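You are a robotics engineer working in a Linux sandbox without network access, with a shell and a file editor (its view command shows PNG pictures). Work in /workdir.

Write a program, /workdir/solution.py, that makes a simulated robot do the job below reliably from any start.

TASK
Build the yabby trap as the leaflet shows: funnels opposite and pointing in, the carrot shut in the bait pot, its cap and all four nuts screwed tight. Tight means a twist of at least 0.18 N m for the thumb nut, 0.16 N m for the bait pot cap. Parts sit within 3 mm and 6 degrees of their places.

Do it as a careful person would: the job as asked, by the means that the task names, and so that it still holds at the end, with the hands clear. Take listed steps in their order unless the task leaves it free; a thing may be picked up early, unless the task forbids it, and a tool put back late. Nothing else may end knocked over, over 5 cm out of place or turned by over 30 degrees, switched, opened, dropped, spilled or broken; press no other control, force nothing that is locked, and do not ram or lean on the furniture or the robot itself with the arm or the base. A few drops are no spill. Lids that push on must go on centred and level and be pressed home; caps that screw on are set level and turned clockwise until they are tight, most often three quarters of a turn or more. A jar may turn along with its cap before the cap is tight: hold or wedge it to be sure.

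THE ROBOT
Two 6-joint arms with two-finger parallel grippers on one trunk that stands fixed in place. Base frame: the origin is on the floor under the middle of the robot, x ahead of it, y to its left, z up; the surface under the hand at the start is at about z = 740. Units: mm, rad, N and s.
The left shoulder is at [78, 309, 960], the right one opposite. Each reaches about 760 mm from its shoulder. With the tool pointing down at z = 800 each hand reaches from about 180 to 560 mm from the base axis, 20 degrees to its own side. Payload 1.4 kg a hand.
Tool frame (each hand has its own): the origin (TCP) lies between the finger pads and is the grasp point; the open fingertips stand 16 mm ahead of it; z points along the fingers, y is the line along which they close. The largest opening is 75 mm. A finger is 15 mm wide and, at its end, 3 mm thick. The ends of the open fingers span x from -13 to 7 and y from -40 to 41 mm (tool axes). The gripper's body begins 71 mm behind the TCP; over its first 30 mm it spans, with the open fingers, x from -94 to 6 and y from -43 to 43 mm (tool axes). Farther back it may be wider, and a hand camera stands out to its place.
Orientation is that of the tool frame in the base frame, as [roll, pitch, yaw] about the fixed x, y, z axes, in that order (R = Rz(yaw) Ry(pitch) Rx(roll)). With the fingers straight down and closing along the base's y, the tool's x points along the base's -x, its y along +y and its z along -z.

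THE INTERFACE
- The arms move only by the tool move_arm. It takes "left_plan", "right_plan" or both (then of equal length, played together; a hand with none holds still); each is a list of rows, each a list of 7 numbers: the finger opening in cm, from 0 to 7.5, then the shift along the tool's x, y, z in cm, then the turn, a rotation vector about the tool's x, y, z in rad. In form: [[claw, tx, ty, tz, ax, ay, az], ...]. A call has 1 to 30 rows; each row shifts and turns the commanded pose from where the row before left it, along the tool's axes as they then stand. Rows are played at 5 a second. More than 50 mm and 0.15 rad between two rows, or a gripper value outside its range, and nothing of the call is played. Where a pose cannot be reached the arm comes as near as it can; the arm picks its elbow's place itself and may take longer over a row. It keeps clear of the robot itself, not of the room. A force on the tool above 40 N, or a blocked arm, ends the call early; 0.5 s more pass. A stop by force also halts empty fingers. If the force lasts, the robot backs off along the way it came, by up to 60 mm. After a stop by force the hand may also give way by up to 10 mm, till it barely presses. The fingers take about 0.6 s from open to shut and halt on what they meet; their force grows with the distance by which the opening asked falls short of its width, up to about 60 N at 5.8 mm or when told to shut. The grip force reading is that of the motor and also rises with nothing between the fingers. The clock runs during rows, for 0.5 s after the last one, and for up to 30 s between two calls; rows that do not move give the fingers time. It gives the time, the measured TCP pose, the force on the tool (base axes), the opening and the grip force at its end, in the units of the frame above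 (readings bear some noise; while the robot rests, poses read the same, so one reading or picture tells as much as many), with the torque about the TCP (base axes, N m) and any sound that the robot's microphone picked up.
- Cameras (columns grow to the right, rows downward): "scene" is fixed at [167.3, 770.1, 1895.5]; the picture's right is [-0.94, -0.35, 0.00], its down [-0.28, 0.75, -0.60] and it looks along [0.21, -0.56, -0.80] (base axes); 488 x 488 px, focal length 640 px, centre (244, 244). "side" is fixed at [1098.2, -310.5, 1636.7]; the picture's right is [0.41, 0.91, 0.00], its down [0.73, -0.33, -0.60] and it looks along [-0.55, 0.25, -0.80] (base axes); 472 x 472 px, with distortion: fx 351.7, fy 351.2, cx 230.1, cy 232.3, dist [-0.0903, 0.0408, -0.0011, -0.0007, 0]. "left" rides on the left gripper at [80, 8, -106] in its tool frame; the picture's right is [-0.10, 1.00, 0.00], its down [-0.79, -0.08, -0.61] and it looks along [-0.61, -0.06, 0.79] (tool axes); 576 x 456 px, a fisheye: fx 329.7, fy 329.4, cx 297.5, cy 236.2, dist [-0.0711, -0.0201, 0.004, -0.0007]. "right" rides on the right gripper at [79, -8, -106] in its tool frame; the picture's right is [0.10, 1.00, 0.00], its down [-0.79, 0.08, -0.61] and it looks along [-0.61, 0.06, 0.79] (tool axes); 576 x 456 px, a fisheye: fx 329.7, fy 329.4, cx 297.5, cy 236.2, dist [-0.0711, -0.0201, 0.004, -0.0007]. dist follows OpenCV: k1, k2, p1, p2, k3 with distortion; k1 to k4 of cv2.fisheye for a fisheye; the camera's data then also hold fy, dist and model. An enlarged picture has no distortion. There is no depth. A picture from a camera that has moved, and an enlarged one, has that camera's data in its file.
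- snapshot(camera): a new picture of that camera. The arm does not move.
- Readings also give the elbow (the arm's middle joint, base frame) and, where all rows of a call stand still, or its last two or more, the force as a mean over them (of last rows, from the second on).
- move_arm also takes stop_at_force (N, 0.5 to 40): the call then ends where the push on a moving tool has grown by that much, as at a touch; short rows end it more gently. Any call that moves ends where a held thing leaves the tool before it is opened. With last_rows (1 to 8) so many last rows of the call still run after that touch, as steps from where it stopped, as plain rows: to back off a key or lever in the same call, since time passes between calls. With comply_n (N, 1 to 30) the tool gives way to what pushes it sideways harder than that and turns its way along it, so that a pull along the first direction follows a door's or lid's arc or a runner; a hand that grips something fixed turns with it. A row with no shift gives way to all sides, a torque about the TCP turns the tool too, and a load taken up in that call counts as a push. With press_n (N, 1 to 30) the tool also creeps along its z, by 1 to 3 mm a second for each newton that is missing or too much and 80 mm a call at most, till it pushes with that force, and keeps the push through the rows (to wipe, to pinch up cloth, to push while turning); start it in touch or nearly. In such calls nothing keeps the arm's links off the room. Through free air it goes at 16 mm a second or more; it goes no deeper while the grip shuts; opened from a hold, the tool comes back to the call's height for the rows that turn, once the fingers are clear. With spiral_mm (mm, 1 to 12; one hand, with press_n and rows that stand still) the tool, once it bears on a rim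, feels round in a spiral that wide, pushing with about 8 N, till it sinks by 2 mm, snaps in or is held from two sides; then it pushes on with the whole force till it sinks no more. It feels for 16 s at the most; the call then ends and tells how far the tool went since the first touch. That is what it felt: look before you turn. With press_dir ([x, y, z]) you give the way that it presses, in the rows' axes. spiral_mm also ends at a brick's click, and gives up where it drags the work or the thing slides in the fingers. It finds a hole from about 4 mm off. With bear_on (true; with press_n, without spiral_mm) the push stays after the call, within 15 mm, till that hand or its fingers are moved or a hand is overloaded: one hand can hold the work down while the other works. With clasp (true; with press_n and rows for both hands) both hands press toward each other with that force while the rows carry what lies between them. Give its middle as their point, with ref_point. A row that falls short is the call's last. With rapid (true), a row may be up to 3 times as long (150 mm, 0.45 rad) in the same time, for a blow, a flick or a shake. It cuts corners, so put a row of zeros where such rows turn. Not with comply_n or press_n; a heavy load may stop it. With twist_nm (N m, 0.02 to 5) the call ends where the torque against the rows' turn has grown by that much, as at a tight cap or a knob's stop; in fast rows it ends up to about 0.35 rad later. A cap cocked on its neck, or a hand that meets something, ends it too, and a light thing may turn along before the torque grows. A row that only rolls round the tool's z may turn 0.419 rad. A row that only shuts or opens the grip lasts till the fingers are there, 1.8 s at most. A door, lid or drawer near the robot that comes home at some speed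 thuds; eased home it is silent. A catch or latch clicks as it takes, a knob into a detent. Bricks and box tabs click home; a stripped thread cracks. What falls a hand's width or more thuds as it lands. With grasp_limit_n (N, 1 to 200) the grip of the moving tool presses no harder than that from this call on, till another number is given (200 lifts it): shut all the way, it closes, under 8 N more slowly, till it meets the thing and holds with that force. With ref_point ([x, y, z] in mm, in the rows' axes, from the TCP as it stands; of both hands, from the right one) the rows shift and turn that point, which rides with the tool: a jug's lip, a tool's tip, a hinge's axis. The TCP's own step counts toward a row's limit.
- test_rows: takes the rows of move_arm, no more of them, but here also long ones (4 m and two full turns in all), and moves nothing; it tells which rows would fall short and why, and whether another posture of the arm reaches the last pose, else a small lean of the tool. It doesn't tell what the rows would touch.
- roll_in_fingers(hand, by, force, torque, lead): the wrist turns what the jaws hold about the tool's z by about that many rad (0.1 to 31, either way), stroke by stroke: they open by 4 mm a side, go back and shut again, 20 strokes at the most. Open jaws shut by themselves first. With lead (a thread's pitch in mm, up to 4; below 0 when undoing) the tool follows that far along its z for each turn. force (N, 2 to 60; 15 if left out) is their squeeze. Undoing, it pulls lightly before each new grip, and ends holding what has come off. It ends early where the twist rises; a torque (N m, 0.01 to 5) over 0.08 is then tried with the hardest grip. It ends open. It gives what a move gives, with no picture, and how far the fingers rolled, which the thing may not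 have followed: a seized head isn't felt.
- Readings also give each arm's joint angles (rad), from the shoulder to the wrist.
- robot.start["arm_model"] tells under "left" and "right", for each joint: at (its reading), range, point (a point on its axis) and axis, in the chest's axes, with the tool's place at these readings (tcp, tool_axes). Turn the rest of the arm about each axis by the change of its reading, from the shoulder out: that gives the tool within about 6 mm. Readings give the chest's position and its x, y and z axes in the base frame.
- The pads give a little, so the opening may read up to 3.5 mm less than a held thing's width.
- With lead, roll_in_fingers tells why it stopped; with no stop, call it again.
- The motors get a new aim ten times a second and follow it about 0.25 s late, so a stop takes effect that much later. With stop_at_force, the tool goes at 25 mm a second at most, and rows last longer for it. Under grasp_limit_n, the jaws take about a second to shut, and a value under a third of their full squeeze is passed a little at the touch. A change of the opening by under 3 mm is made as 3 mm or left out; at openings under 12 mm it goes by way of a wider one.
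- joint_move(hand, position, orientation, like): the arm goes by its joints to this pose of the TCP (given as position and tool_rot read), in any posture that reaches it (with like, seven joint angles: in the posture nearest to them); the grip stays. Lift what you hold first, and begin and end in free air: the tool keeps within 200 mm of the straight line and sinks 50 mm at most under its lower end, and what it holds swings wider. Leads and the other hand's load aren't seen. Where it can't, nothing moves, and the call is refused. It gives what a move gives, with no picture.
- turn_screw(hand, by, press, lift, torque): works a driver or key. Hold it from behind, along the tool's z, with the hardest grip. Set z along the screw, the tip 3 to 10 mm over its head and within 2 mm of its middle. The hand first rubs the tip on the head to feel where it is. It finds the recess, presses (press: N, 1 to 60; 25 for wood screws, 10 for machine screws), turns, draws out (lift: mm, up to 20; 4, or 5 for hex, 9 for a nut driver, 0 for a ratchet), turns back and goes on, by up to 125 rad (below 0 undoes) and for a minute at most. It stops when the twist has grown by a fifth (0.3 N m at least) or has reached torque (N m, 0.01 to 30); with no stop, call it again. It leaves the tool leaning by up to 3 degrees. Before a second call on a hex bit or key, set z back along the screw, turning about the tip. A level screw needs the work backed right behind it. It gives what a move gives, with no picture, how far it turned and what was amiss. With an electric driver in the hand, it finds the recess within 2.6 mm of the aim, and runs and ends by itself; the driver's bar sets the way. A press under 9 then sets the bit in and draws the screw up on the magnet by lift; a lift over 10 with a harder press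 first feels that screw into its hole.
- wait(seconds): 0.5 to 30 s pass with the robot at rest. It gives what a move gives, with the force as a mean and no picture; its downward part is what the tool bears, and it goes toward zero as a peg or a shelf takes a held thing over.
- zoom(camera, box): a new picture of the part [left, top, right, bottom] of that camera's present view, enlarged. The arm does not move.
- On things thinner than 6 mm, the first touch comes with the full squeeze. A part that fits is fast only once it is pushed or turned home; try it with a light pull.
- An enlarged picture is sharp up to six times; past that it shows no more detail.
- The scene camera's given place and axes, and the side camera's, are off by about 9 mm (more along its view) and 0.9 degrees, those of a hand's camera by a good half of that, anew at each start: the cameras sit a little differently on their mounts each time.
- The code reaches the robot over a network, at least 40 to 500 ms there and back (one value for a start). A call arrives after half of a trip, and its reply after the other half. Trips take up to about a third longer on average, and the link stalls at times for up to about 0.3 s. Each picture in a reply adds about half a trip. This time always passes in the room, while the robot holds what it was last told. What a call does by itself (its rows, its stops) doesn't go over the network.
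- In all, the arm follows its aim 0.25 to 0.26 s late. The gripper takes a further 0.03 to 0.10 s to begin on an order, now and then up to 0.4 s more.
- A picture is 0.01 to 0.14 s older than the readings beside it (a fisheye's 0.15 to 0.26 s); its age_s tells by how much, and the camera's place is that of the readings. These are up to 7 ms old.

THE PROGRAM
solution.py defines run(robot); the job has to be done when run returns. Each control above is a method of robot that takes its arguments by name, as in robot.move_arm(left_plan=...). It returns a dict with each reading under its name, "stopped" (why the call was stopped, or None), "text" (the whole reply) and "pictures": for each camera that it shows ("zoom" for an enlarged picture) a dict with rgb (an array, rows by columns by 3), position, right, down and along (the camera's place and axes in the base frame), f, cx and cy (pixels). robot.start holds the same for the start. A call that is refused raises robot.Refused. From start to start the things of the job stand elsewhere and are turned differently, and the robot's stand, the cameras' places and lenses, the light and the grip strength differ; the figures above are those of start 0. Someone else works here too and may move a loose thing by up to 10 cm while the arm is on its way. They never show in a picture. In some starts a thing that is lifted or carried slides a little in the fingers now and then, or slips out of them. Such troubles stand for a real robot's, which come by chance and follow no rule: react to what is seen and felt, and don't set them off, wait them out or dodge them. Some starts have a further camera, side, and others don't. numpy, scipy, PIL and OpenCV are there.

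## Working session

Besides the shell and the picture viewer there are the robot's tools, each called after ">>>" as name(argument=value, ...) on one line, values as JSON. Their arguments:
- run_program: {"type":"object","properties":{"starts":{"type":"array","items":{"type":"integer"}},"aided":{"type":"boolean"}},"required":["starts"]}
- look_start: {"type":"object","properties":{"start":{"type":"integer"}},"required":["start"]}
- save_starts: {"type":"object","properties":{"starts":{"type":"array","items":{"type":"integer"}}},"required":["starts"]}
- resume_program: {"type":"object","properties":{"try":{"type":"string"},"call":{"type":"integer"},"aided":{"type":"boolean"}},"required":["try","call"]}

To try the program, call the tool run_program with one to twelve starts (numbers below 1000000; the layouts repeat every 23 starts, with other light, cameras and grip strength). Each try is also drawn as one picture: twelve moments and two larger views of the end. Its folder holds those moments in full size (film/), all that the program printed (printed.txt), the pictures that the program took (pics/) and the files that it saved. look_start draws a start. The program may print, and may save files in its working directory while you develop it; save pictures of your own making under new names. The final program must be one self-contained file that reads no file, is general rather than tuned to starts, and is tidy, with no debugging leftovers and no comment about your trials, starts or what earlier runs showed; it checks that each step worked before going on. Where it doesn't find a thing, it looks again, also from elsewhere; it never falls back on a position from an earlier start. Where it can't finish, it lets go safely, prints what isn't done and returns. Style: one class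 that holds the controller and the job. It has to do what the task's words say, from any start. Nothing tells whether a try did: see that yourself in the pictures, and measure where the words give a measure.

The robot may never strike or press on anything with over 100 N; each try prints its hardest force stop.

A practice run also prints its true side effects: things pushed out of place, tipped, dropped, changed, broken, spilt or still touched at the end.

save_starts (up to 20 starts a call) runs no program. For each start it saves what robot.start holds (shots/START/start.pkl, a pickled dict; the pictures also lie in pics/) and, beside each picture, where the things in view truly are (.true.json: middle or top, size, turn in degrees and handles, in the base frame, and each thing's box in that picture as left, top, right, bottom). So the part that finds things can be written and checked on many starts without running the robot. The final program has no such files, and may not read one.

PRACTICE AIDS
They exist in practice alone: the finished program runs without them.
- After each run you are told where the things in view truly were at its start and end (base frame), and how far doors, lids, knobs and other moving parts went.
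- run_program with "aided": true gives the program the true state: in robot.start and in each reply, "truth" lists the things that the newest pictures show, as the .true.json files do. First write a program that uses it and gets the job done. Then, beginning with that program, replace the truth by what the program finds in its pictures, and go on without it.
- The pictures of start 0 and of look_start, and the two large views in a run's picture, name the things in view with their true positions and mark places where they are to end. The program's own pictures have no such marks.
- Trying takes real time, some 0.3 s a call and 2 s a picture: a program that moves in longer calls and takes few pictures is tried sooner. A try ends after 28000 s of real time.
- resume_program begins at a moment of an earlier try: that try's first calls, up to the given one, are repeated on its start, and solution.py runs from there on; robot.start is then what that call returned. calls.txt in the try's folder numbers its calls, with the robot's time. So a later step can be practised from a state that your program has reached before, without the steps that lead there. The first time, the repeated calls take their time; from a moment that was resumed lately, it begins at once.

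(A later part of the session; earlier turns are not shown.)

>>> run_program(starts=[332,333,334,335,336,337,338,339,340,341,342,343])

```text
start 332: the program ran to its end; ended at 2132 s after 988 calls; force stops 0; side effects: none; picture: runs/043_start332/film.png
truly, at the start (base frame, mm): yabby trap base middle [573.0, -42.0, 811.0], turned -95.0 degrees; corner post middle [413.0, 367.0, 796.0], turned -79.0 degrees; mesh wall middle [567.0, 139.0, 800.0], turned 4.0 degrees; corner post middle [397.0, 314.0, 796.0], turned -84.0 degrees; mesh wall middle [563.0, 192.0, 800.0], turned 4.0 degrees; corner post middle [485.0, 381.0, 796.0], turned -126.0 degrees; funnel wall middle [558.0, 255.0, 800.0], turned 4.0 degrees; corner post middle [595.0, 385.0, 796.0], turned -102.0 degrees; funnel wall middle [554.0, 309.0, 800.0], turned 4.0 degrees; carrot chunk middle [289.0, -198.0, 764.0], turned 18.0 degrees; top rim middle [645.0, -330.0, 764.0], turned -1.0 degrees; thumb nut middle [468.0, -232.0, 746.0], turned -70.0 degrees; thumb nut middle [365.0, 7.0, 746.0], turned -90.0 degrees; thumb nut middle [402.0, -223.0, 746.0], turned 99.0 degrees; thumb nut middle [530.0, -572.0, 746.0], turned 79.0 degrees; bait pot cap middle [445.0, -491.0, 752.0], turned -138.0 degrees
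truly, at the end (base frame, mm): yabby trap base middle [330.0, -14.0, 811.0], turned -93.0 degrees; corner post middle [212.0, -120.0, 806.0], turned -94.0 degrees; mesh wall middle [441.0, -19.0, 808.0], turned -93.0 degrees; corner post middle [436.0, -132.0, 806.0], turned 177.0 degrees; mesh wall middle [218.0, -8.0, 808.0], turned -93.0 degrees; corner post middle [223.0, 104.0, 806.0], turned 176.0 degrees; funnel wall middle [324.0, -117.0, 808.0], turned -3.0 degrees; corner post middle [446.0, 93.0, 806.0], turned 176.0 degrees; funnel wall middle [335.0, 90.0, 808.0], turned 177.0 degrees; top rim middle [330.0, -14.0, 886.0], turned -3.0 degrees; thumb nut middle [213.0, -121.0, 876.0], turned -64.0 degrees; thumb nut middle [223.0, 103.0, 876.0], turned 106.0 degrees; thumb nut middle [436.0, -131.0, 876.0], turned -5.0 degrees; thumb nut middle [447.0, 93.0, 876.0], turned 60.0 degrees; bait pot cap middle [330.0, -14.0, 791.0], turned 131.0 degrees; wall rack middle [561.0, 218.0, 755.0], turned 4.0 degrees
The trap is built.
988 calls 2132 s; cpu 105

start 333: the program ran to its end; ended at 2300 s after 1036 calls; force stops 0; side effects: none; picture: runs/043_start333/film.png
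truly, at the start (base frame, mm): yabby trap base middle [638.0, 105.0, 811.0], turned -87.0 degrees; corner post middle [406.0, 535.0, 796.0], turned -88.0 degrees; mesh wall middle [472.0, 280.0, 800.0], turned -3.0 degrees; corner post middle [488.0, 554.0, 796.0], turned -84.0 degrees; mesh wall middle [475.0, 333.0, 800.0], turned -3.0 degrees; corner post middle [636.0, 560.0, 796.0], turned -110.0 degrees; funnel wall middle [478.0, 397.0, 800.0], turned -3.0 degrees; corner post middle [486.0, 501.0, 796.0], turned -91.0 degrees; funnel wall middle [481.0, 450.0, 800.0], turned -3.0 degrees; carrot chunk middle [382.0, -206.0, 764.0], turned 148.0 degrees; top rim middle [664.0, -213.0, 764.0], turned -93.0 degrees; thumb nut middle [436.0, 88.0, 746.0], turned 17.0 degrees; thumb nut middle [281.0, -305.0, 746.0], turned 141.0 degrees; thumb nut middle [406.0, -118.0, 746.0], turned 120.0 degrees; thumb nut middle [370.0, -7.0, 746.0], turned -115.0 degrees; bait pot cap middle [456.0, -192.0, 752.0], turned -8.0 degrees
truly, at the end (base frame, mm): yabby trap base middle [320.0, -1.0, 811.0], turned -88.0 degrees; corner post middle [212.0, -117.0, 806.0], turned -87.0 degrees; mesh wall middle [431.0, 3.0, 808.0], turned -88.0 degrees; corner post middle [427.0, 114.0, 806.0], turned -177.0 degrees; mesh wall middle [207.0, -5.0, 808.0], turned -88.0 degrees; corner post middle [436.0, -109.0, 806.0], turned -180.0 degrees; funnel wall middle [323.0, -104.0, 808.0], turned 2.0 degrees; corner post middle [204.0, 106.0, 806.0], turned -179.0 degrees; funnel wall middle [316.0, 100.0, 808.0], turned -178.0 degrees; top rim middle [321.0, -2.0, 886.0], turned 2.0 degrees; thumb nut middle [428.0, 115.0, 876.0], turned 17.0 degrees; thumb nut middle [212.0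, -117.0, 876.0], turned -116.0 degrees; thumb nut middle [204.0, 106.0, 876.0], turned 150.0 degrees; thumb nut middle [436.0, -109.0, 876.0], turned -122.0 degrees; bait pot cap middle [320.0, -1.0, 791.0], turned 169.0 degrees; wall rack middle [477.0, 358.0, 755.0], turned -3.0 degrees
Setback: the nut is not where it was.
The trap is built.
1036 calls 2300 s; cpu 100

start 334: the program ran to its end; ended at 2176 s after 1219 calls; force stops 0; side effects: none; picture: runs/043_start334/film.png
truly, at the start (base frame, mm): yabby trap base middle [595.0, 47.0, 811.0], turned -87.0 degrees; corner post middle [477.0, 559.0, 796.0], turned -112.0 degrees; mesh wall middle [539.0, 244.0, 800.0], turned -1.0 degrees; corner post middle [438.0, 489.0, 796.0], turned -117.0 degrees; mesh wall middle [540.0, 298.0, 800.0], turned -1.0 degrees; corner post middle [647.0, 523.0, 796.0], turned -84.0 degrees; funnel wall middle [541.0, 361.0, 800.0], turned -1.0 degrees; corner post middle [488.0, 488.0, 796.0], turned -78.0 degrees; funnel wall middle [542.0, 415.0, 800.0], turned -1.0 degrees; carrot chunk middle [467.0, -436.0, 764.0], turned -132.0 degrees; top rim middle [639.0, -243.0, 764.0], turned -87.0 degrees; thumb nut middle [334.0, 70.0, 746.0], turned 157.0 degrees; thumb nut middle [382.0, -42.0, 746.0], turned -56.0 degrees; thumb nut middle [456.0, -313.0, 746.0], turned -88.0 degrees; thumb nut middle [676.0, -420.0, 746.0], turned -136.0 degrees; bait pot cap middle [381.0, -199.0, 752.0], turned 55.0 degrees
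truly, at the end (base frame, mm): yabby trap base middle [335.0, 13.0, 811.0], turned -88.0 degrees; corner post middle [219.0, 121.0, 806.0], turned -178.0 degrees; mesh wall middle [446.0, 17.0, 808.0], turned -88.0 degrees; corner post middle [226.0, -102.0, 806.0], turned 93.0 degrees; mesh wall middle [222.0, 10.0, 808.0], turned -88.0 degrees; corner post middle [450.0, -94.0, 806.0], turned -179.0 degrees; funnel wall middle [338.0, -89.0, 808.0], turned 2.0 degrees; corner post middle [442.0, 130.0, 806.0], turned -91.0 degrees; funnel wall middle [330.0, 117.0, 808.0], turned -178.0 degrees; top rim middle [335.0, 13.0, 886.0], turned 2.0 degrees; thumb nut middle [219.0, 121.0, 876.0], turned 101.0 degrees; thumb nut middle [227.0, -103.0, 876.0], turned 133.0 degrees; thumb nut middle [451.0, -94.0, 876.0], turned -80.0 degrees; thumb nut middle [442.0, 130.0, 876.0], turned -94.0 degrees; bait pot cap middle [335.0, 13.0, 791.0], turned 53.0 degrees; wall rack middle [541.0, 324.0, 755.0], turned -1.0 degrees
Setback: the rim is nowhere to be seen.
Setback: the rim was missed by the fingers.
Setback: the rim is not where it was.
The trap is built.
1219 calls 2176 s; cpu 176

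start 335: the program ran to its end; ended at 2230 s after 1199 calls; force stops 0; side effects: none; picture: runs/043_start335/film.png
truly, at the start (base frame, mm): yabby trap base middle [625.0, -40.0, 811.0], turned -91.0 degrees; corner post middle [374.0, 296.0, 796.0], turned -114.0 degrees; mesh wall middle [558.0, 136.0, 800.0], turned -4.0 degrees; corner post middle [451.0, 365.0, 796.0], turned -69.0 degrees; mesh wall middle [562.0, 190.0, 800.0], turned -4.0 degrees; corner post middle [624.0, 432.0, 796.0], turned -53.0 degrees; funnel wall middle [566.0, 253.0, 800.0], turned -4.0 degrees; corner post middle [426.0, 267.0, 796.0], turned -96.0 degrees; funnel wall middle [570.0, 307.0, 800.0], turned -4.0 degrees; carrot chunk middle [506.0, -543.0, 764.0], turned 135.0 degrees; top rim middle [787.0, -336.0, 764.0], turned -175.0 degrees; thumb nut middle [455.0, -197.0, 746.0], turned 114.0 degrees; thumb nut middle [268.0, -473.0, 746.0], turned 98.0 degrees; thumb nut middle [608.0, -228.0, 746.0], turned -92.0 degrees; thumb nut middle [529.0, -419.0, 746.0], turned 44.0 degrees; bait pot cap middle [348.0, -354.0, 752.0], turned 60.0 degrees
truly, at the end (base frame, mm): yabby trap base middle [334.0, -19.0, 811.0], turned -90.0 degrees; corner post middle [222.0, 94.0, 806.0], turned -91.0 degrees; mesh wall middle [445.0, -19.0, 808.0], turned -90.0 degrees; corner post middle [446.0, -131.0, 806.0], turned -180.0 degrees; mesh wall middle [221.0, -18.0, 808.0], turned -90.0 degrees; corner post middle [446.0, 93.0, 806.0], turned -89.0 degrees; funnel wall middle [333.0, -122.0, 808.0], turned 0.0 degrees; corner post middle [221.0, -130.0, 806.0], turned 180.0 degrees; funnel wall middle [334.0, 83.0, 808.0], turned 180.0 degrees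; top rim middle [334.0, -19.0, 886.0], turned 179.0 degrees; thumb nut middle [222.0, 94.0, 876.0], turned 146.0 degrees; thumb nut middle [445.0, -131.0, 876.0], turned 69.0 degrees; thumb nut middle [221.0, -130.0, 876.0], turned -122.0 degrees; thumb nut middle [446.0, 93.0, 876.0], turned 99.0 degrees; bait pot cap middle [334.0, -19.0, 791.0], turned 64.0 degrees; wall rack middle [564.0, 218.0, 755.0], turned -4.0 degrees
Setback: the nut does not get tight.
The trap is built.
1199 calls 2230 s; cpu 94

start 336: the program ran to its end; ended at 2305 s after 993 calls; force stops 0; side effects: none; picture: runs/043_start336/film.png
truly, at the start (base frame, mm): yabby trap base middle [598.0, 34.0, 811.0], turned -89.0 degrees; corner post middle [466.0, 547.0, 796.0], turned -55.0 degrees; mesh wall middle [471.0, 221.0, 800.0], turned 2.0 degrees; corner post middle [582.0, 475.0, 796.0], turned -66.0 degrees; mesh wall middle [469.0, 275.0, 800.0], turned 2.0 degrees; corner post middle [412.0, 468.0, 796.0], turned -114.0 degrees; funnel wall middle [467.0, 338.0, 800.0], turned 2.0 degrees; corner post middle [631.0, 460.0, 796.0], turned -75.0 degrees; funnel wall middle [466.0, 392.0, 800.0], turned 2.0 degrees; carrot chunk middle [462.0, -173.0, 764.0], turned 79.0 degrees; top rim middle [729.0, -283.0, 764.0], turned 92.0 degrees; thumb nut middle [330.0, 79.0, 746.0], turned -158.0 degrees; thumb nut middle [479.0, -457.0, 746.0], turned -176.0 degrees; thumb nut middle [330.0, -112.0, 746.0], turned 55.0 degrees; thumb nut middle [309.0, -347.0, 746.0], turned -88.0 degrees; bait pot cap middle [463.0, -390.0, 752.0], turned 44.0 degrees
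truly, at the end (base frame, mm): yabby trap base middle [325.0, 0.0, 811.0], turned -89.0 degrees; corner post middle [210.0, 109.0, 806.0], turned -91.0 degrees; mesh wall middle [212.0, -2.0, 808.0], turned -89.0 degrees; corner post middle [434.0, 115.0, 806.0], turned -89.0 degrees; mesh wall middle [437.0, 3.0, 808.0], turned -89.0 degrees; corner post middle [439.0, -109.0, 806.0], turned -179.0 degrees; funnel wall middle [327.0, -103.0, 808.0], turned 1.0 degrees; corner post middle [215.0, -114.0, 806.0], turned -86.0 degrees; funnel wall middle [322.0, 104.0, 808.0], turned -178.0 degrees; top rim middle [326.0, 0.0, 886.0], turned -179.0 degrees; thumb nut middle [434.0, 115.0, 876.0], turned -177.0 degrees; thumb nut middle [210.0, 109.0, 876.0], turned -118.0 degrees; thumb nut middle [216.0, -115.0, 876.0], turned 58.0 degrees; thumb nut middle [440.0, -109.0, 876.0], turned -87.0 degrees; bait pot cap middle [325.0, 0.0, 790.0], turned -42.0 degrees; wall rack middle [469.0, 301.0, 755.0], turned 2.0 degrees
Setback: the nut slipped out of the fingers.
The trap is built.
993 calls 2305 s; cpu 97

start 337: the program ran to its end; ended at 2037 s after 1052 calls; force stops 0; side effects: none; picture: runs/043_start337/film.png
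truly, at the start (base frame, mm): yabby trap base middle [577.0, 19.0, 811.0], turned -179.0 degrees; corner post middle [317.0, 465.0, 796.0], turned -103.0 degrees; mesh wall middle [484.0, 192.0, 800.0], turned 1.0 degrees; corner post middle [535.0, 454.0, 796.0], turned -89.0 degrees; mesh wall middle [483.0, 246.0, 800.0], turned 1.0 degrees; corner post middle [501.0, 503.0, 796.0], turned -56.0 degrees; funnel wall middle [483.0, 309.0, 800.0], turned 1.0 degrees; corner post middle [470.0, 409.0, 796.0], turned -109.0 degrees; funnel wall middle [482.0, 363.0, 800.0], turned 1.0 degrees; carrot chunk middle [403.0, -247.0, 764.0], turned 166.0 degrees; top rim middle [656.0, -276.0, 764.0], turned -82.0 degrees; thumb nut middle [476.0, -260.0, 746.0], turned -11.0 degrees; thumb nut middle [441.0, -412.0, 746.0], turned -95.0 degrees; thumb nut middle [372.0, 76.0, 746.0], turned -11.0 degrees; thumb nut middle [333.0, 3.0, 746.0], turned 24.0 degrees; bait pot cap middle [371.0, -425.0, 752.0], turned 8.0 degrees
truly, at the end (base frame, mm): yabby trap base middle [327.0, 4.0, 811.0], turned -179.0 degrees; corner post middle [437.0, 118.0, 806.0], turned -179.0 degrees; mesh wall middle [438.0, 6.0, 808.0], turned -90.0 degrees; corner post middle [215.0, -109.0, 806.0], turned -179.0 degrees; mesh wall middle [215.0, 4.0, 808.0], turned -90.0 degrees; corner post middle [439.0, -107.0, 806.0], turned 179.0 degrees; funnel wall middle [328.0, -99.0, 808.0], turned 1.0 degrees; corner post middle [214.0, 115.0, 806.0], turned 180.0 degrees; funnel wall middle [325.0, 107.0, 808.0], turned -179.0 degrees; top rim middle [327.0, 4.0, 886.0], turned 0.0 degrees; thumb nut middle [440.0, -107.0, 876.0], turned -17.0 degrees; thumb nut middle [438.0, 117.0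, 876.0], turned -50.0 degrees; thumb nut middle [214.0, 115.0, 876.0], turned 146.0 degrees; thumb nut middle [216.0, -109.0, 876.0], turned 32.0 degrees; bait pot cap middle [327.0, 4.0, 791.0], turned -119.0 degrees; wall rack middle [483.0, 272.0, 755.0], turned 1.0 degrees
The trap is built.
1052 calls 2037 s; cpu 102

start 338: the program ran to its end; ended at 1922 s after 946 calls; force stops 0; side effects: none; picture: runs/043_start338/film.png
truly, at the start (base frame, mm): yabby trap base middle [623.0, -22.0, 811.0], turned -84.0 degrees; corner post middle [618.0, 429.0, 796.0], turned -73.0 degrees; mesh wall middle [557.0, 175.0, 800.0], turned 12.0 degrees; corner post middle [374.0, 409.0, 796.0], turned -99.0 degrees; mesh wall middle [546.0, 227.0, 800.0], turned 12.0 degrees; corner post middle [569.0, 480.0, 796.0], turned -84.0 degrees; funnel wall middle [532.0, 289.0, 800.0], turned 12.0 degrees; corner post middle [427.0, 431.0, 796.0], turned -77.0 degrees; funnel wall middle [521.0, 342.0, 800.0], turned 12.0 degrees; carrot chunk middle [476.0, -499.0, 764.0], turned -89.0 degrees; top rim middle [669.0, -311.0, 764.0], turned 180.0 degrees; thumb nut middle [334.0, 80.0, 746.0], turned 10.0 degrees; thumb nut middle [626.0, -583.0, 746.0], turned 155.0 degrees; thumb nut middle [501.0, -255.0, 746.0], turned -56.0 degrees; thumb nut middle [418.0, -22.0, 746.0], turned 1.0 degrees; bait pot cap middle [370.0, -159.0, 752.0], turned -62.0 degrees
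truly, at the end (base frame, mm): yabby trap base middle [327.0, -1.0, 811.0], turned -89.0 degrees; corner post middle [217.0, -115.0, 806.0], turned -177.0 degrees; mesh wall middle [439.0, 2.0, 808.0], turned -89.0 degrees; corner post middle [436.0, 114.0, 806.0], turned -85.0 degrees; mesh wall middle [215.0, -3.0, 808.0], turned -89.0 degrees; corner post middle [442.0, -110.0, 806.0], turned 178.0 degrees; funnel wall middle [330.0, -103.0, 808.0], turned 1.0 degrees; corner post middle [212.0, 108.0, 806.0], turned -90.0 degrees; funnel wall middle [324.0, 102.0, 808.0], turned -179.0 degrees; top rim middle [327.0, -1.0, 886.0], turned -179.0 degrees; thumb nut middle [213.0, 109.0, 876.0], turned -39.0 degrees; thumb nut middle [461.0, 156.0, 746.0], turned -82.0 degrees; thumb nut middle [442.0, -110.0, 876.0], turned -47.0 degrees; thumb nut middle [218.0, -115.0, 876.0], turned 23.0 degrees; bait pot cap middle [327.0, -1.0, 791.0], turned -151.0 degrees; wall rack middle [541.0, 253.0, 755.0], turned 12.0 degrees
Setback: the fingers missed the nut.
Setback: the fingers missed the nut.
Setback: the nut is not seen in its seat.
Setback: the nut is out of reach.
Setback: the nut is out of reach.
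Setback: the nut is out of reach.
Setback: the nut is out of reach.
Setback: the nut is out of reach.
Stopped because the nut is out of reach. Not done: nut.
946 calls 1922 s; cpu 120

start 339: the program ran to its end; ended at 2020 s after 1039 calls; force stops 0; side effects: none; picture: runs/043_start339/film.png
truly, at the start (base frame, mm): yabby trap base middle [623.0, 7.0, 811.0], turned -94.0 degrees; corner post middle [401.0, 452.0, 796.0], turned -91.0 degrees; mesh wall middle [571.0, 186.0, 800.0], turned 1.0 degrees; corner post middle [397.0, 364.0, 796.0], turned -87.0 degrees; mesh wall middle [570.0, 240.0, 800.0], turned 1.0 degrees; corner post middle [695.0, 431.0, 796.0], turned -71.0 degrees; funnel wall middle [568.0, 303.0, 800.0], turned 1.0 degrees; corner post middle [505.0, 430.0, 796.0], turned -80.0 degrees; funnel wall middle [566.0, 357.0, 800.0], turned 1.0 degrees; carrot chunk middle [530.0, -482.0, 764.0], turned 138.0 degrees; top rim middle [694.0, -273.0, 764.0], turned -88.0 degrees; thumb nut middle [522.0, -304.0, 746.0], turned 92.0 degrees; thumb nut middle [396.0, 50.0, 746.0], turned 177.0 degrees; thumb nut middle [442.0, -32.0, 746.0], turned 167.0 degrees; thumb nut middle [721.0, -493.0, 746.0], turned 38.0 degrees; bait pot cap middle [381.0, -341.0, 752.0], turned 58.0 degrees
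truly, at the end (base frame, mm): yabby trap base middle [320.0, 1.0, 811.0], turned -89.0 degrees; corner post middle [430.0, 115.0, 806.0], turned -90.0 degrees; mesh wall middle [431.0, 4.0, 808.0], turned -89.0 degrees; corner post middle [210.0, -113.0, 806.0], turned -89.0 degrees; mesh wall middle [209.0, 0.0, 808.0], turned -89.0 degrees; corner post middle [434.0, -109.0, 806.0], turned 180.0 degrees; funnel wall middle [321.0, -101.0, 808.0], turned 1.0 degrees; corner post middle [207.0, 111.0, 806.0], turned -90.0 degrees; funnel wall middle [319.0, 105.0, 808.0], turned -179.0 degrees; top rim middle [320.0, 1.0, 886.0], turned 1.0 degrees; thumb nut middle [434.0, -109.0, 876.0], turned 99.0 degrees; thumb nut middle [207.0, 111.0, 876.0], turned 51.0 degrees; thumb nut middle [210.0, -113.0, 876.0], turned 165.0 degrees; thumb nut middle [431.0, 115.0, 876.0], turned 103.0 degrees; bait pot cap middle [320.0, 1.0, 791.0], turned 50.0 degrees; wall rack middle [569.0, 265.0, 755.0], turned 1.0 degrees
The trap is built.
1039 calls 2020 s; cpu 107

start 340: the program ran to its end; ended at 2271 s after 1222 calls; force stops 0; side effects: none; picture: runs/043_start340/film.png
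truly, at the start (base frame, mm): yabby trap base middle [574.0, 14.0, 811.0], turned 0.0 degrees; corner post middle [349.0, 446.0, 796.0], turned -53.0 degrees; mesh wall middle [502.0, 183.0, 800.0], turned -2.0 degrees; corner post middle [369.0, 356.0, 796.0], turned -103.0 degrees; mesh wall middle [504.0, 237.0, 800.0], turned -2.0 degrees; corner post middle [476.0, 471.0, 796.0], turned -99.0 degrees; funnel wall middle [506.0, 300.0, 800.0], turned -2.0 degrees; corner post middle [445.0, 404.0, 796.0], turned -111.0 degrees; funnel wall middle [508.0, 354.0, 800.0], turned -2.0 degrees; carrot chunk middle [377.0, -276.0, 764.0], turned -135.0 degrees; top rim middle [672.0, -319.0, 764.0], turned 90.0 degrees; thumb nut middle [382.0, 121.0, 746.0], turned 137.0 degrees; thumb nut middle [536.0, -542.0, 746.0], turned -77.0 degrees; thumb nut middle [469.0, -167.0, 746.0], turned 158.0 degrees; thumb nut middle [324.0, -303.0, 746.0], turned -114.0 degrees; bait pot cap middle [390.0, -388.0, 752.0], turned 136.0 degrees
truly, at the end (base frame, mm): yabby trap base middle [328.0, 1.0, 811.0], turned -2.0 degrees; corner post middle [220.0, 118.0, 806.0], turned -94.0 degrees; mesh wall middle [439.0, -3.0, 808.0], turned -92.0 degrees; corner post middle [444.0, 108.0, 806.0], turned -90.0 degrees; mesh wall middle [216.0, 6.0, 808.0], turned -92.0 degrees; corner post middle [211.0, -106.0, 806.0], turned -92.0 degrees; funnel wall middle [323.0, -100.0, 808.0], turned -2.0 degrees; corner post middle [435.0, -115.0, 806.0], turned 174.0 degrees; funnel wall middle [332.0, 104.0, 808.0], turned 178.0 degrees; top rim middle [328.0, 1.0, 886.0], turned 177.0 degrees; thumb nut middle [220.0, 118.0, 876.0], turned -54.0 degrees; thumb nut middle [435.0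, -115.0, 876.0], turned -41.0 degrees; thumb nut middle [444.0, 109.0, 876.0], turned 65.0 degrees; thumb nut middle [211.0, -106.0, 876.0], turned -175.0 degrees; bait pot cap middle [328.0, 1.0, 791.0], turned -42.0 degrees; wall rack middle [506.0, 267.0, 755.0], turned -2.0 degrees
Setback: the nut did not go in.
The trap is built.
1222 calls 2271 s; cpu 106

start 341: the program ran to its end; ended at 2796 s after 1265 calls; force stops 0; side effects: yt nut3 is still touched; picture: runs/043_start341/film.png
truly, at the start (base frame, mm): yabby trap base middle [301.0, 7.0, 811.0], turned -177.0 degrees; corner post middle [362.0, 451.0, 796.0], turned -102.0 degrees; mesh wall middle [556.0, 143.0, 800.0], turned 2.0 degrees; corner post middle [420.0, 386.0, 796.0], turned -99.0 degrees; mesh wall middle [554.0, 197.0, 800.0], turned 2.0 degrees; corner post middle [465.0, 511.0, 796.0], turned -89.0 degrees; funnel wall middle [551.0, 260.0, 800.0], turned 2.0 degrees; corner post middle [354.0, 334.0, 796.0], turned -70.0 degrees; funnel wall middle [550.0, 314.0, 800.0], turned 2.0 degrees; carrot chunk middle [428.0, -336.0, 764.0], turned -105.0 degrees; top rim middle [767.0, -253.0, 764.0], turned -5.0 degrees; thumb nut middle [344.0, -422.0, 746.0], turned 110.0 degrees; thumb nut middle [302.0, -204.0, 746.0], turned 41.0 degrees; thumb nut middle [543.0, -369.0, 746.0], turned -108.0 degrees; thumb nut middle [521.0, -574.0, 746.0], turned -37.0 degrees; bait pot cap middle [497.0, -134.0, 752.0], turned -16.0 degrees
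truly, at the end (base frame, mm): yabby trap base middle [312.0, -11.0, 811.0], turned -175.0 degrees; corner post middle [432.0, -112.0, 806.0], turned -176.0 degrees; mesh wall middle [200.0, -21.0, 808.0], turned -85.0 degrees; corner post middle [190.0, 91.0, 806.0], turned -86.0 degrees; mesh wall middle [423.0, -1.0, 808.0], turned -85.0 degrees; corner post middle [413.0, 110.0, 806.0], turned -81.0 degrees; funnel wall middle [319.0, -113.0, 808.0], turned 5.0 degrees; corner post middle [209.0, -132.0, 806.0], turned -84.0 degrees; funnel wall middle [302.0, 91.0, 808.0], turned -175.0 degrees; top rim middle [310.0, -12.0, 886.0], turned 5.0 degrees; thumb nut middle [344.0, -422.0, 746.0], turned 110.0 degrees; thumb nut middle [210.0, -132.0, 876.0], turned 51.0 degrees; thumb nut middle [357.0, -538.0, 746.0], turned -67.0 degrees; thumb nut middle [29.0, 101.0, 146.0], turned -138.0 degrees; bait pot cap middle [312.0, -11.0, 791.0], turned -21.0 degrees; wall rack middle [553.0, 223.0, 755.0], turned 2.0 degrees
Setback: the cap did not go in.
Setback: the cap did not go in.
Setback: the cap did not go in.
Setback: the cap did not go in.
Setback: the nut did not go in.
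Setback: the fingers missed the nut.
Setback: the fingers missed the nut.
Setback: the nut is not seen in its seat.
Setback: the nut is nowhere to be seen.
Setback: the nut is nowhere to be seen.
Setback: the nut is nowhere to be seen.
Setback: the nut is nowhere to be seen.
Stopped because the nut is nowhere to be seen. Not done: nut, nut, nut.
1265 calls 2796 s; cpu 97

start 342: the program ran to its end; ended at 1972 s after 1033 calls; force stops 0; side effects: none; picture: runs/043_start342/film.png
truly, at the start (base frame, mm): yabby trap base middle [571.0, 62.0, 811.0], turned -91.0 degrees; corner post middle [361.0, 490.0, 796.0], turned -93.0 degrees; mesh wall middle [544.0, 233.0, 800.0], turned 3.0 degrees; corner post middle [465.0, 454.0, 796.0], turned -118.0 degrees; mesh wall middle [541.0, 287.0, 800.0], turned 3.0 degrees; corner post middle [501.0, 533.0, 796.0], turned -77.0 degrees; funnel wall middle [537.0, 350.0, 800.0], turned 3.0 degrees; corner post middle [543.0, 500.0, 796.0], turned -81.0 degrees; funnel wall middle [534.0, 404.0, 800.0], turned 3.0 degrees; carrot chunk middle [397.0, -197.0, 764.0], turned -119.0 degrees; top rim middle [700.0, -314.0, 764.0], turned 85.0 degrees; thumb nut middle [351.0, 115.0, 746.0], turned -100.0 degrees; thumb nut middle [401.0, -365.0, 746.0], turned -52.0 degrees; thumb nut middle [374.0, -53.0, 746.0], turned -54.0 degrees; thumb nut middle [518.0, -393.0, 746.0], turned -145.0 degrees; bait pot cap middle [435.0, -273.0, 752.0], turned 136.0 degrees
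truly, at the end (base frame, mm): yabby trap base middle [332.0, 0.0, 811.0], turned -88.0 degrees; corner post middle [448.0, -108.0, 806.0], turned 179.0 degrees; mesh wall middle [444.0, 4.0, 808.0], turned -88.0 degrees; corner post middle [440.0, 116.0, 806.0], turned -85.0 degrees; mesh wall middle [220.0, -3.0, 808.0], turned -88.0 degrees; corner post middle [224.0, -115.0, 806.0], turned -177.0 degrees; funnel wall middle [336.0, -102.0, 808.0], turned 2.0 degrees; corner post middle [217.0, 108.0, 806.0], turned -89.0 degrees; funnel wall middle [329.0, 103.0, 808.0], turned -178.0 degrees; top rim middle [332.0, 0.0, 886.0], turned -178.0 degrees; thumb nut middle [216.0, 108.0, 876.0], turned 146.0 degrees; thumb nut middle [448.0, -108.0, 876.0], turned -24.0 degrees; thumb nut middle [224.0, -116.0, 876.0], turned -100.0 degrees; thumb nut middle [440.0, 116.0, 876.0], turned -154.0 degrees; bait pot cap middle [332.0, 0.0, 791.0], turned 58.0 degrees; wall rack middle [540.0, 312.0, 755.0], turned 3.0 degrees
Setback: the cap is not where it was.
The trap is built.
1033 calls 1972 s; cpu 87

start 343: the program ran to its end; ended at 2039 s after 958 calls; force stops 0; side effects: none; picture: runs/043_start343/film.png
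truly, at the start (base frame, mm): yabby trap base middle [620.0, 104.0, 811.0], turned -85.0 degrees; corner post middle [346.0, 433.0, 796.0], turned -123.0 degrees; mesh wall middle [526.0, 285.0, 800.0], turned -3.0 degrees; corner post middle [606.0, 524.0, 796.0], turned -110.0 degrees; mesh wall middle [529.0, 339.0, 800.0], turned -3.0 degrees; corner post middle [650.0, 548.0, 796.0], turned -99.0 degrees; funnel wall middle [533.0, 402.0, 800.0], turned -3.0 degrees; corner post middle [513.0, 546.0, 796.0], turned -84.0 degrees; funnel wall middle [536.0, 456.0, 800.0], turned -3.0 degrees; carrot chunk middle [386.0, -242.0, 764.0], turned 101.0 degrees; top rim middle [673.0, -229.0, 764.0], turned -93.0 degrees; thumb nut middle [380.0, -143.0, 746.0], turned -170.0 degrees; thumb nut middle [300.0, -89.0, 746.0], turned 6.0 degrees; thumb nut middle [522.0, -410.0, 746.0], turned 60.0 degrees; thumb nut middle [351.0, -317.0, 746.0], turned -88.0 degrees; bait pot cap middle [410.0, -21.0, 752.0], turned 92.0 degrees
truly, at the end (base frame, mm): yabby trap base middle [317.0, 2.0, 811.0], turned -87.0 degrees; corner post middle [199.0, 109.0, 806.0], turned -178.0 degrees; mesh wall middle [428.0, 8.0, 808.0], turned -88.0 degrees; corner post middle [433.0, -104.0, 806.0], turned -178.0 degrees; mesh wall middle [204.0, -3.0, 808.0], turned -87.0 degrees; corner post middle [210.0, -114.0, 806.0], turned -176.0 degrees; funnel wall middle [320.0, -99.0, 808.0], turned 3.0 degrees; corner post middle [423.0, 120.0, 806.0], turned -87.0 degrees; funnel wall middle [311.0, 106.0, 808.0], turned -177.0 degrees; top rim middle [317.0, 2.0, 886.0], turned 2.0 degrees; thumb nut middle [200.0, 109.0, 876.0], turned -129.0 degrees; thumb nut middle [210.0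, -115.0, 876.0], turned 4.0 degrees; thumb nut middle [423.0, 119.0, 876.0], turned 90.0 degrees; thumb nut middle [434.0, -104.0, 876.0], turned -78.0 degrees; bait pot cap middle [317.0, 2.0, 791.0], turned -169.0 degrees; wall rack middle [531.0, 366.0, 755.0], turned -4.0 degrees
The trap is built.
958 calls 2039 s; cpu 95
```

```bash
cd /workdir; f=runs/043_start338/log.txt; n=$(grep -n "SETBACK the fingers missed" $f | head -1 | cut -d: -f1); m=$(head -$n $f | grep -n "> insert" | tail -1 | cut -d: -f1); sed -n "$m,$((n+12))p" $f | cut -c1-200 | grep -v "< wiggle" | head -90
```

```text
 859 1724   > insert right
 859 1724    > go right P(440 109 928 y-104 t44) P(440 109 903 y-104 t44) P(440 109 896 y-104 t44)
 859 1724     > rest left
 861 1728     < rest True 
 863 1737    > aim_at right P(442 115 894 y106 t0) [right]
 864 1737     fit 843 right base match 0.71 level 0.69 n 112 surprise 3.9 stout 3.8 move [ 0.   0.   0.1 -0.5 -0.1  0.1]
 864 1737     fit 844 right base match 0.75 level 0.74 n 108 surprise 3.6 stout 3.1 move [ 0.1 -0.1 -0.4 -1.9 -0.5  0.3]
 864 1737     fit 845 right base match 0.75 level 0.74 n 108 surprise 3.3 stout 2.9 move [ 0.1 -0.1 -0.4 -1.9 -0.8  0.5]
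 864 1737     fit 846 right nut match 0.51 level 0.43 n 18 surprise 3.9 stout -2.4 move [ 3.2  5.4 -0.   0.5  0.1 -1.8]
 864 1737     fit 847 right nut match 0.57 level 0.54 n 18 surprise 1.6 stout -0.2 move [ 4.4  9.4 -0.1  0.2 -0.5 -2. ]
 864 1737     fit 848 right nut match 0.54 level 0.52 n 20 surprise 1.1 stout 0.1 move [ -7.5 -14.3  -4.3  -0.7   0.    4.6]
 865 1737     fit 849 right base match 0.78 level 0.79 n 439 surprise 4.2 stout 1.1 move [ 0.1 -0.   0.  -0.5  0.6  0. ]
 865 1737     fit 850 right nut match 0.49 level 0.47 n 23 surprise 2.2 stout -1.7 move [ 0.4  0.9 -0.   0.8 -0.3 -0.2]
 865 1737    < aim_at True 
 866 1740    > aim_at right P(441 115 882 y106 t0) [right]
 867 1740     fit 851 right base match 0.64 level 0.67 n 97 surprise 2.2 stout 1.9 move [ 0.   0.  -0.1  0.3  0.3  0.2]
 867 1740     fit 852 right base match 0.65 level 0.68 n 98 surprise 2.3 stout 2.2 move [ 0.   0.  -0.1  0.3  1.1  0. ]
 867 1740     fit 853 right base match 0.69 level 0.71 n 89 surprise 2.2 stout 2.2 move [ 0.   0.  -0.3 -0.1  0.7  0.1]
 867 1740     fit 854 right nut match 0.56 level 0.51 n 18 surprise 1.7 stout -1.4 move [ 0.5  0.7 -0.   1.4 -0.7 -0.2]
 867 1740     fit 855 right nut match 0.57 level 0.51 n 18 surprise 0.8 stout -0.0 move [ 0.7  2.7 -0.3  2.1 -1.6 -0.4]
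 867 1740     fit 856 right nut match 0.62 level 0.54 n 17 surprise 1.2 stout -0.2 move [ 1.5  0.4  2.3 10.  -4.  -1.4]
 868 1740     fit 857 right base match 0.72 level 0.74 n 348 surprise 2.7 stout 1.8 move [ 0.1  0.  -0.  -0.   0.5 -0. ]
 868 1740     fit 858 right nut match 0.49 level 0.49 n 22 surprise 0.9 stout -0.6 move [ 0.2  0.5  0.   0.1 -0.   0. ]
 868 1740    < aim_at True 
 868 1740    > tap_in right P(441 115 882 y106 t0)
 869 1743     pushed miss [ 0.4 -0.1  1.4] r tcp [439.3 102.7 902.3] lag [ -3   6   5 -14  -8   3] F [-2.2, -1.1, 0.1] T [-0.05, -0.02, -0.05] gap 24.6 50.1
 869 1743     > wiggle right P(441 115 882 y106 t0) 0
 870 1744      pushed miss [-1.5 -1.8 -2.4] r tcp [437.5 101.  899.9] lag [ 0  5 12  5  6 -2] F [0.8, 0.6, 1.6] T [-0.03, 0.05, -0.01] gap 24.6 50.0
 870 1744     > wiggle right P(440 113 882 y106 t0) 2
 871 1751      pushed miss [ 0.  -3.7 -3.5] r tcp [437.4  97.1 896.3] lag [-2 17 -1  7  2  1] F [-3.7, -2.8, 0.6] T [0.04, -0.07, 0.02] gap 24.6 49.6
 871 1751    < tap_in False 
 872 1752    pushed miss [-0.4  0.8 -1.3] r tcp [437.   97.9 914.8] lag [ -1 -18 -16  13   0  -1] F [0.0, -0.5, -2.4] T [0.05, -0.04, 0.0] gap 24.6 50.0
 873 1753    > aim_at right P(441 115 882 y106 t0) [right]
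 874 1753     fit 859 right base match 0.70 level 0.72 n 89 surprise 2.7 stout 1.7 move [-0.   0.1  0.2 -1.4  0.2 -0.1]
 874 1753     fit 860 right base match 0.69 level 0.71 n 91 surprise 2.0 stout 1.7 move [-0.   0.1  0.2 -1.3  0.3 -0.1]
 874 1753     fit 861 right base match 0.70 level 0.72 n 87 surprise 1.8 stout 1.7 move [ 0.   0.1  0.2 -1.3  0.1 -0.1]
 874 1753     fit 862 right nut match 0.58 level 0.53 n 18 surprise 1.5 stout -0.6 move [-0.7 -0.8 -0.1  0.8 -0.5  1.3]
 874 1753     fit 863 right nut match 0.78 level 0.86 n 14 surprise 1.5 stout 0.5 move [-2.3 -2.2  0.2 -6.3  3.4  1.9]
 874 1753     fit 864 right nut match 0.64 level 0.56 n 17 surprise 0.6 stout -0.1 move [ 1.1  3.   1.7  4.7 -2.1  0.1]
 875 1753     fit 865 right base match 0.74 level 0.76 n 351 surprise 2.8 stout 1.8 move [ 0.1  0.   0.1  0.1  0.8 -0.2]
 875 1753     fit 866 right nut match 0.50 level 0.46 n 21 surprise 2.4 stout -0.9 move [ 1.5  2.8  0.   0.9 -0.5 -0.8]
 875 1753    < aim_at True 
 875 1753    > tap_in right P(440 115 882 y107 t0)
 876 1757     pushed miss [-1.5  2.4  3.4] r tcp [436.2 103.8 903.2] lag [  2   8   7 -16   2   4] F [-0.9, -1.8, 1.0] T [-0.05, 0.07, 0.01] gap 24.6 50.3
 876 1757     > wiggle right P(440 115 882 y107 t0) 0
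 877 1758      pushed miss [-2.4 -0.9 -2.4] r tcp [435.4 100.5 900.4] lag [-5  6 10 14  3  2] F [-2.7, -0.7, 0.1] T [0.06, -0.09, -0.02] gap 24.6 49.9
 877 1758     > wiggle right P(438 114 882 y107 t0) 2
 878 1764      pushed miss [-0.2 -1.5 -1.1] r tcp [435.   98.8 899.2] lag [-4 20 -2 16  5 -1] F [-4.0, -2.2, 1.3] T [0.04, -0.03, 0.02] gap 24.6 50.1
 879 1766     pushed miss [0.8 0.2 3.7] r tcp [439.7 102.2 902.6] lag [ -3   9   6 -14  -7  -7] F [-0.4, -0.1, 1.5] T [-0.05, 0.04, -0.02] gap 24.6 49.8
 879 1766     > wiggle right P(442 116 882 y107 t0) 0
 880 1767      pushed miss [-1.2 -1.3 -2.6] r tcp [437.8 100.6 900.1] lag [ 1  6  3 26  7 -4] F [-0.6, -0.8, -0.1] T [0.09, -0.02, -0.06] gap 24.6 50.1
 881 1769     pushed miss [-0.5  1.5  3.3] r tcp [438.5 104.9 902.3] lag [  3   9   6 -13   2   5] F [-0.8, -0.5, 1.5] T [-0.06, 0.04, 0.03] gap 24.6 50.8
 881 1769     > wiggle right P(442 117 882 y107 t0) 0
 882 1770      pushed miss [-1.3  0.3 -2. ] r tcp [437.7 103.7 900.3] lag [-7  6  1 29 -3 -3] F [-2.2, -0.2, 0.8] T [0.02, -0.12, -0.03] gap 24.6 49.8
 883 1772     pushed miss [-0.5  0.9  2.4] r tcp [439.5 103.2 901.5] lag [ -6   9   2 -10 -10  -8] F [2.7, 3.2, 0.5] T [-0.11, 0.1, -0.08] gap 24.6 50.0
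 883 1772     > wiggle right P(443 116 882 y107 t0) 0
 884 1773      pushed miss [-1.6 -0.  -1.1] r tcp [438.4 102.3 900.4] lag [-6  7  3 24  2 -5] F [-0.7, 0.1, -0.1] T [0.12, -0.01, -0.08] gap 24.6 50.5
 885 1775     pushed miss [0.9 0.8 2. ] r tcp [438.6 103.  901.2] lag [ -2   3  12 -18  -1   6] F [1.3, 0.2, 1.7] T [0.0, 0.03, 0.04] gap 24.6 50.0
 885 1775     > wiggle right P(440 116 882 y107 t0) 0
 886 1776      pushed miss [-0.  -0.1 -0.5] r tcp [437.7 102.1 900.7] lag [ 0 -5 12 19  4 -3] F [4.3, 2.9, 0.7] T [0.04, -0.03, 0.04] gap 24.6 50.2
 887 1778     pushed miss [0.3 0.7 2.9] r tcp [440.7 101.3 902.2] lag [-4  9  3 -8 -7 -7] F [0.3, -0.1, 1.7] T [-0.06, 0.08, -0.06] gap 24.6 50.0
 887 1778     > wiggle right P(443 115 882 y107 t0) 0
 888 1779      pushed miss [-2.5 -1.5 -2.5] r tcp [438.   99.2 899.7] lag [ 0  7  3 20  8 -4] F [-0.4, -0.3, 0.7] T [0.02, 0.01, -0.04] gap 24.6 50.2
 888 1779     > wiggle right P(441 113 882 y107 t0) 2
 889 1786      pushed miss [-0.1 -2.  -3.5] r tcp [437.7  96.9 896. ] lag [-3 14  1 13  6 -2] F [-2.1, -2.0, 1.8] T [-0.02, 0.03, 0.02] gap 24.6 49.8
 889 1786    < tap_in True 
 890 1787    grip 0 r tcp [437.7  96.9 896. ] lag [-3 14  1 13  6 -2] F [-1.8, -1.9, 1.4] T [0.0, 0.01, 0.01] gap 25.0 16.9
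 890 1787    > lower right P(440 115 876 y107 t0)
 891 1788     pushed miss [ 0.1 -3.7 -0.1] r tcp [437.8  97.7 896.2] lag [ 10  21   4   3  -6 -10] F [-1.0, -3.8, 3.7] T [-0.01, 0.13, 0.05] gap 25.0 17.0
 891 1788    > wiggle right P(440 115 876 y107 t0) 0 0.00 2.00
 892 1789     pushed miss [ 0.  -3.9 -0.9] r tcp [437.7  97.5 895.2] lag [10 34 17 32  5 -6] F [-3.5, -5.3, 4.7] T [0.07, -0.01, 0.0] gap 25.0 16.9
 892 1789    > release right
 893 1790     pushed miss [ 0.5 -0.   2.1] r tcp [438.2  97.5 897.3] lag [ 2 -1 -7  3 -4 -2] F [4.6, 2.7, 0.2] T [-0.08, 0.08, 0.07] gap 25.0 17.0
 894 1792     grip 48 r tcp [437.9  97.7 897.2] lag [ 2 -2 -7  3 -2 -1] F [-1.2, -1.2, -0.6] T [-0.05, 0.04, -0.05] gap 48.0 0.1
 895 1794   > screw nut@440,115
 895 1794    > go left P(440 116 918 y-91 t0) P(440 115 896 y40 t0)
 895 1794     > rest right
 896 1800     < rest True 
 898 1805    fit 867 left base match 0.70 level 0.72 n 209 surprise 1.9 stout 0.1 move [ 0.  -0.  -0.   1.8  0.4 -0.4]
 898 1805    fit 868 left base match 0.70 level 0.72 n 209 surprise 1.2 stout 0.1 move [ 0.  -0.  -0.   1.8  0.4 -0.4]
 898 1805    fit 869 left base match 0.69 level 0.71 n 211 surprise 1.0 stout 0.1 move [ 0.   0.  -0.   1.8  0.4 -0.5]
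 898 1805    fit 870 left nut match 0.13 level 0.10 n 27 surprise 1.2 stout 1.1 move [-0.  -0.  -0.  -0.2 -0.   1.2] LOW
 901 1812    grip 0 l tcp [441.2 117.3 894.4] lag [  0 -10   1  -4   1   2] F [1.5, 0.1, 0.6] T [-0.03, -0.01, 0.01] gap 5.3 25.5
 901 1812    > release left
 902 1813     pushed miss [-0.2  0.1 -0.3] l tcp [441.  117.4 894.1] lag [ 1  3 -2 -3 -1  2] F [-5.6, 1.7, 0.5] T [0.02, -0.07, 0.03] gap 5.3 26.3
 903 1815     grip 48 l tcp [441.  117.2 894.2] lag [ 0  3 -2 -3  0  4] F [-0.6, 0.2, -0.3] T [0.0, 0.03, 0.04] gap 47.8 0.1
 904 1817   < screw SETBACK the fingers missed the nut
 904 1817  < mount SETBACK the fingers missed the nut
 904 1817  > recover
 904 1817   > search
```

```bash
cd /workdir; cat /tmp/u7.py; r=runs/043_start338; python3 /tmp/u7.py 4 380 $r:846 $r:850 $r:858 $r:863 $r:866 $r:865 $r:857 $r:841 2>&1 | tail -3; f=$r/log.txt; sed -n "$(( $(grep -n '^ 859 1724   > insert right' $f | cut -d: -f1) - 28 )),+28p" $f | cut -c1-190
```

```text
import sys; sys.path.insert(0,'/workdir/tools')
from dev import *
ims=[]
for a in sys.argv[3:]:
    r,n=a.split(':'); import glob; run=glob.glob('/workdir/runs/*start'+r)[-1] if '_' not in r else '/workdir/runs/'+r
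    d=load_fit(run,n); f=d['fit']; im=overlay(d['pic'],f,2)
    if f is not None:
        lo,hi=f.pixels.min(0)*2,f.pixels.max(0)*2; side=int(max(hi-lo)*1.25+30); c=(lo+hi)/2
        M=np.array([[1,0,side/2-c[0]],[0,1,side/2-c[1]]]); im=cv2.warpAffine(im,M,(side,side))
    S=int(sys.argv[2]); im=cv2.resize(im,(S,S),interpolation=cv2.INTER_AREA); cv2.putText(im,a+(' %.2f'%f.match if f else ''),(5,18),0,.55,(255,255,0),2); ims.append(im)
c=int(sys.argv[1])
while len(ims)%c: ims.append(ims[0]*0)
cv2.imwrite('/workdir/v/z.png',np.vstack([np.hstack(ims[i:i+c]) for i in range(0,len(ims),c)])[...,::-1])
    d=pickle.load(open(f'{run}/fits/{n}.pkl','rb'))
                  ~~~~^^^^^^^^^^^^^^^^^^^^^^^^^^^^
FileNotFoundError: [Errno 2] No such file or directory: '/workdir/runs/runs/043_start338/fits/846.pkl'
 847 1707     pushed miss [-0.5 -0.  -0.1] r tcp [ 446.4 -109.5  890.5] lag [-2 -1 -2  5  1  3] F [-5.5, -3.3, 1.0] T [0.13, -0.08, 0.01] gap 23.2 48.6
 848 1709     grip 48 r tcp [ 446.6 -110.1  892.2] lag [-2 -3  8 -5 -3  3] F [-4.5, -1.7, -0.8] T [0.07, -0.02, 0.01] gap 48.2 0.1
 849 1710   < screw None cpu 5
 849 1710   > height_over_seat nut@447,-110
 850 1710    fit 832 right base match 0.85 level 0.85 n 199 surprise 2.7 stout 0.5 move [ 0.   0.2  0.2 -2.1  1.1  0.1]
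 850 1710    fit 833 right nut match 0.81 level 0.81 n 22 surprise 2.4 stout -1.4 move [0.  0.  0.1 1.  0.1 0.3]
 850 1710   < height_over_seat -0.63 
 850 1710  < mount None cpu 7
 850 1710  SAVED s850
 850 1710  left root [ 1.3 -9.7 -0.  -0.2  3.7 -0.2] off [  7.3   2.2  -3.4 -26.    2.3  34.4] flex [ 0.   0.6 -0.   6.1 10.   0. ] back [-2.6 -0.4 -0.5 -0.3 -1.1 -0.4] sag [ 3.6  4.6 -6.  -
 850 1710  right root [-4.1 -8.8 -0.  -0.1 -1.1 -0.2] off [-15.   -2.9   3.5 -15.7 -31.8   8.3] flex [0.  0.7 0.4 3.8 7.1 0. ] back [-2.2 -0.4 -0.3 -0.1 -0.6 -0.4] sag [ 0.6 -3.   6.6 -1.   
 850 1710  > mount nut
 850 1710   > fetch nut
 850 1710    > recheck
 852 1710     fit 834 scene base match 0.68 level 0.69 n 157 surprise 1.5 stout -0.1 move [ 0.  -0.1  0.  -1.  -0.8  0.2]
 852 1710     fit 835 side base match 0.64 level 0.63 n 132 surprise 2.1 stout 0.3 move [-0.2  0.   0.1 -0.3 -1.9  2.6]
 852 1710     fit 836 scene nut match 0.96 level 0.89 n 13 surprise 1.0 stout -0.6 move [ 0.  -0.  -0.  -0.8 -0.5  0.2]
 852 1710     fit 837 side nut match 0.99 level 0.92 n 13 surprise 1.3 stout -1.2 move [-0.  -0.   0.   0.4 -0.5  0.8]
 852 1710     > search
 852 1710    > take nut@627,-586 choice(right tilt 44 at [-4.8  2.8 19.4] goal P(442 115 876 y106 t0) cost 2.51)
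 852 1710     > go right P(586 -563 803 y150 t44) P(604 -573 781 y150 t44) P(622 -583 759 y150 t44) P(622 -583 794 y150 t44)
 855 1717     fit 838 right nut match 0.82 level 0.83 n 44 surprise 0.7 stout 0.1 move [-0.  -0.  -0.   0.1 -0.5  0.5]
 857 1720     fit 839 right nut match 0.37 level 0.20 n 37 surprise 1.6 stout 0.7 move [ 0.   0.1  0.  -0.2  0.8 -0.7] LOW
 857 1720     fit 840 right nut match 0.46 level 0.35 n 37 surprise 2.2 stout -1.5 move [ 0.1  0.2 -0.  -0.8  0.7 -1.3]
 857 1720     fit 841 right nut match 0.47 level 0.36 n 37 surprise 1.6 stout -1.0 move [ 0.5  0.6  0.  -0.1  0.4 -1.5]
 857 1720     fit 842 right nut match 0.37 level 0.20 n 37 surprise 1.7 stout 0.7 move [ 0.1  0.1  0.  -0.1  0.8 -0.7] LOW
 858 1722     grip 0 r tcp [ 621.6 -584.2  760.9] lag [-2 13 -5  3 -3  0] F [-0.4, 0.9, 2.0] T [-0.03, 0.09, -0.02] gap 24.6 49.2
 859 1724   < fetch nut@625,-586 
 859 1724   > insert right
```

```bash
cd /workdir; python3 /tmp/u7.py 4 380 338:838 338:839 338:846 338:850 338:858 338:863 338:866 338:865
```

```text
(no output)
```

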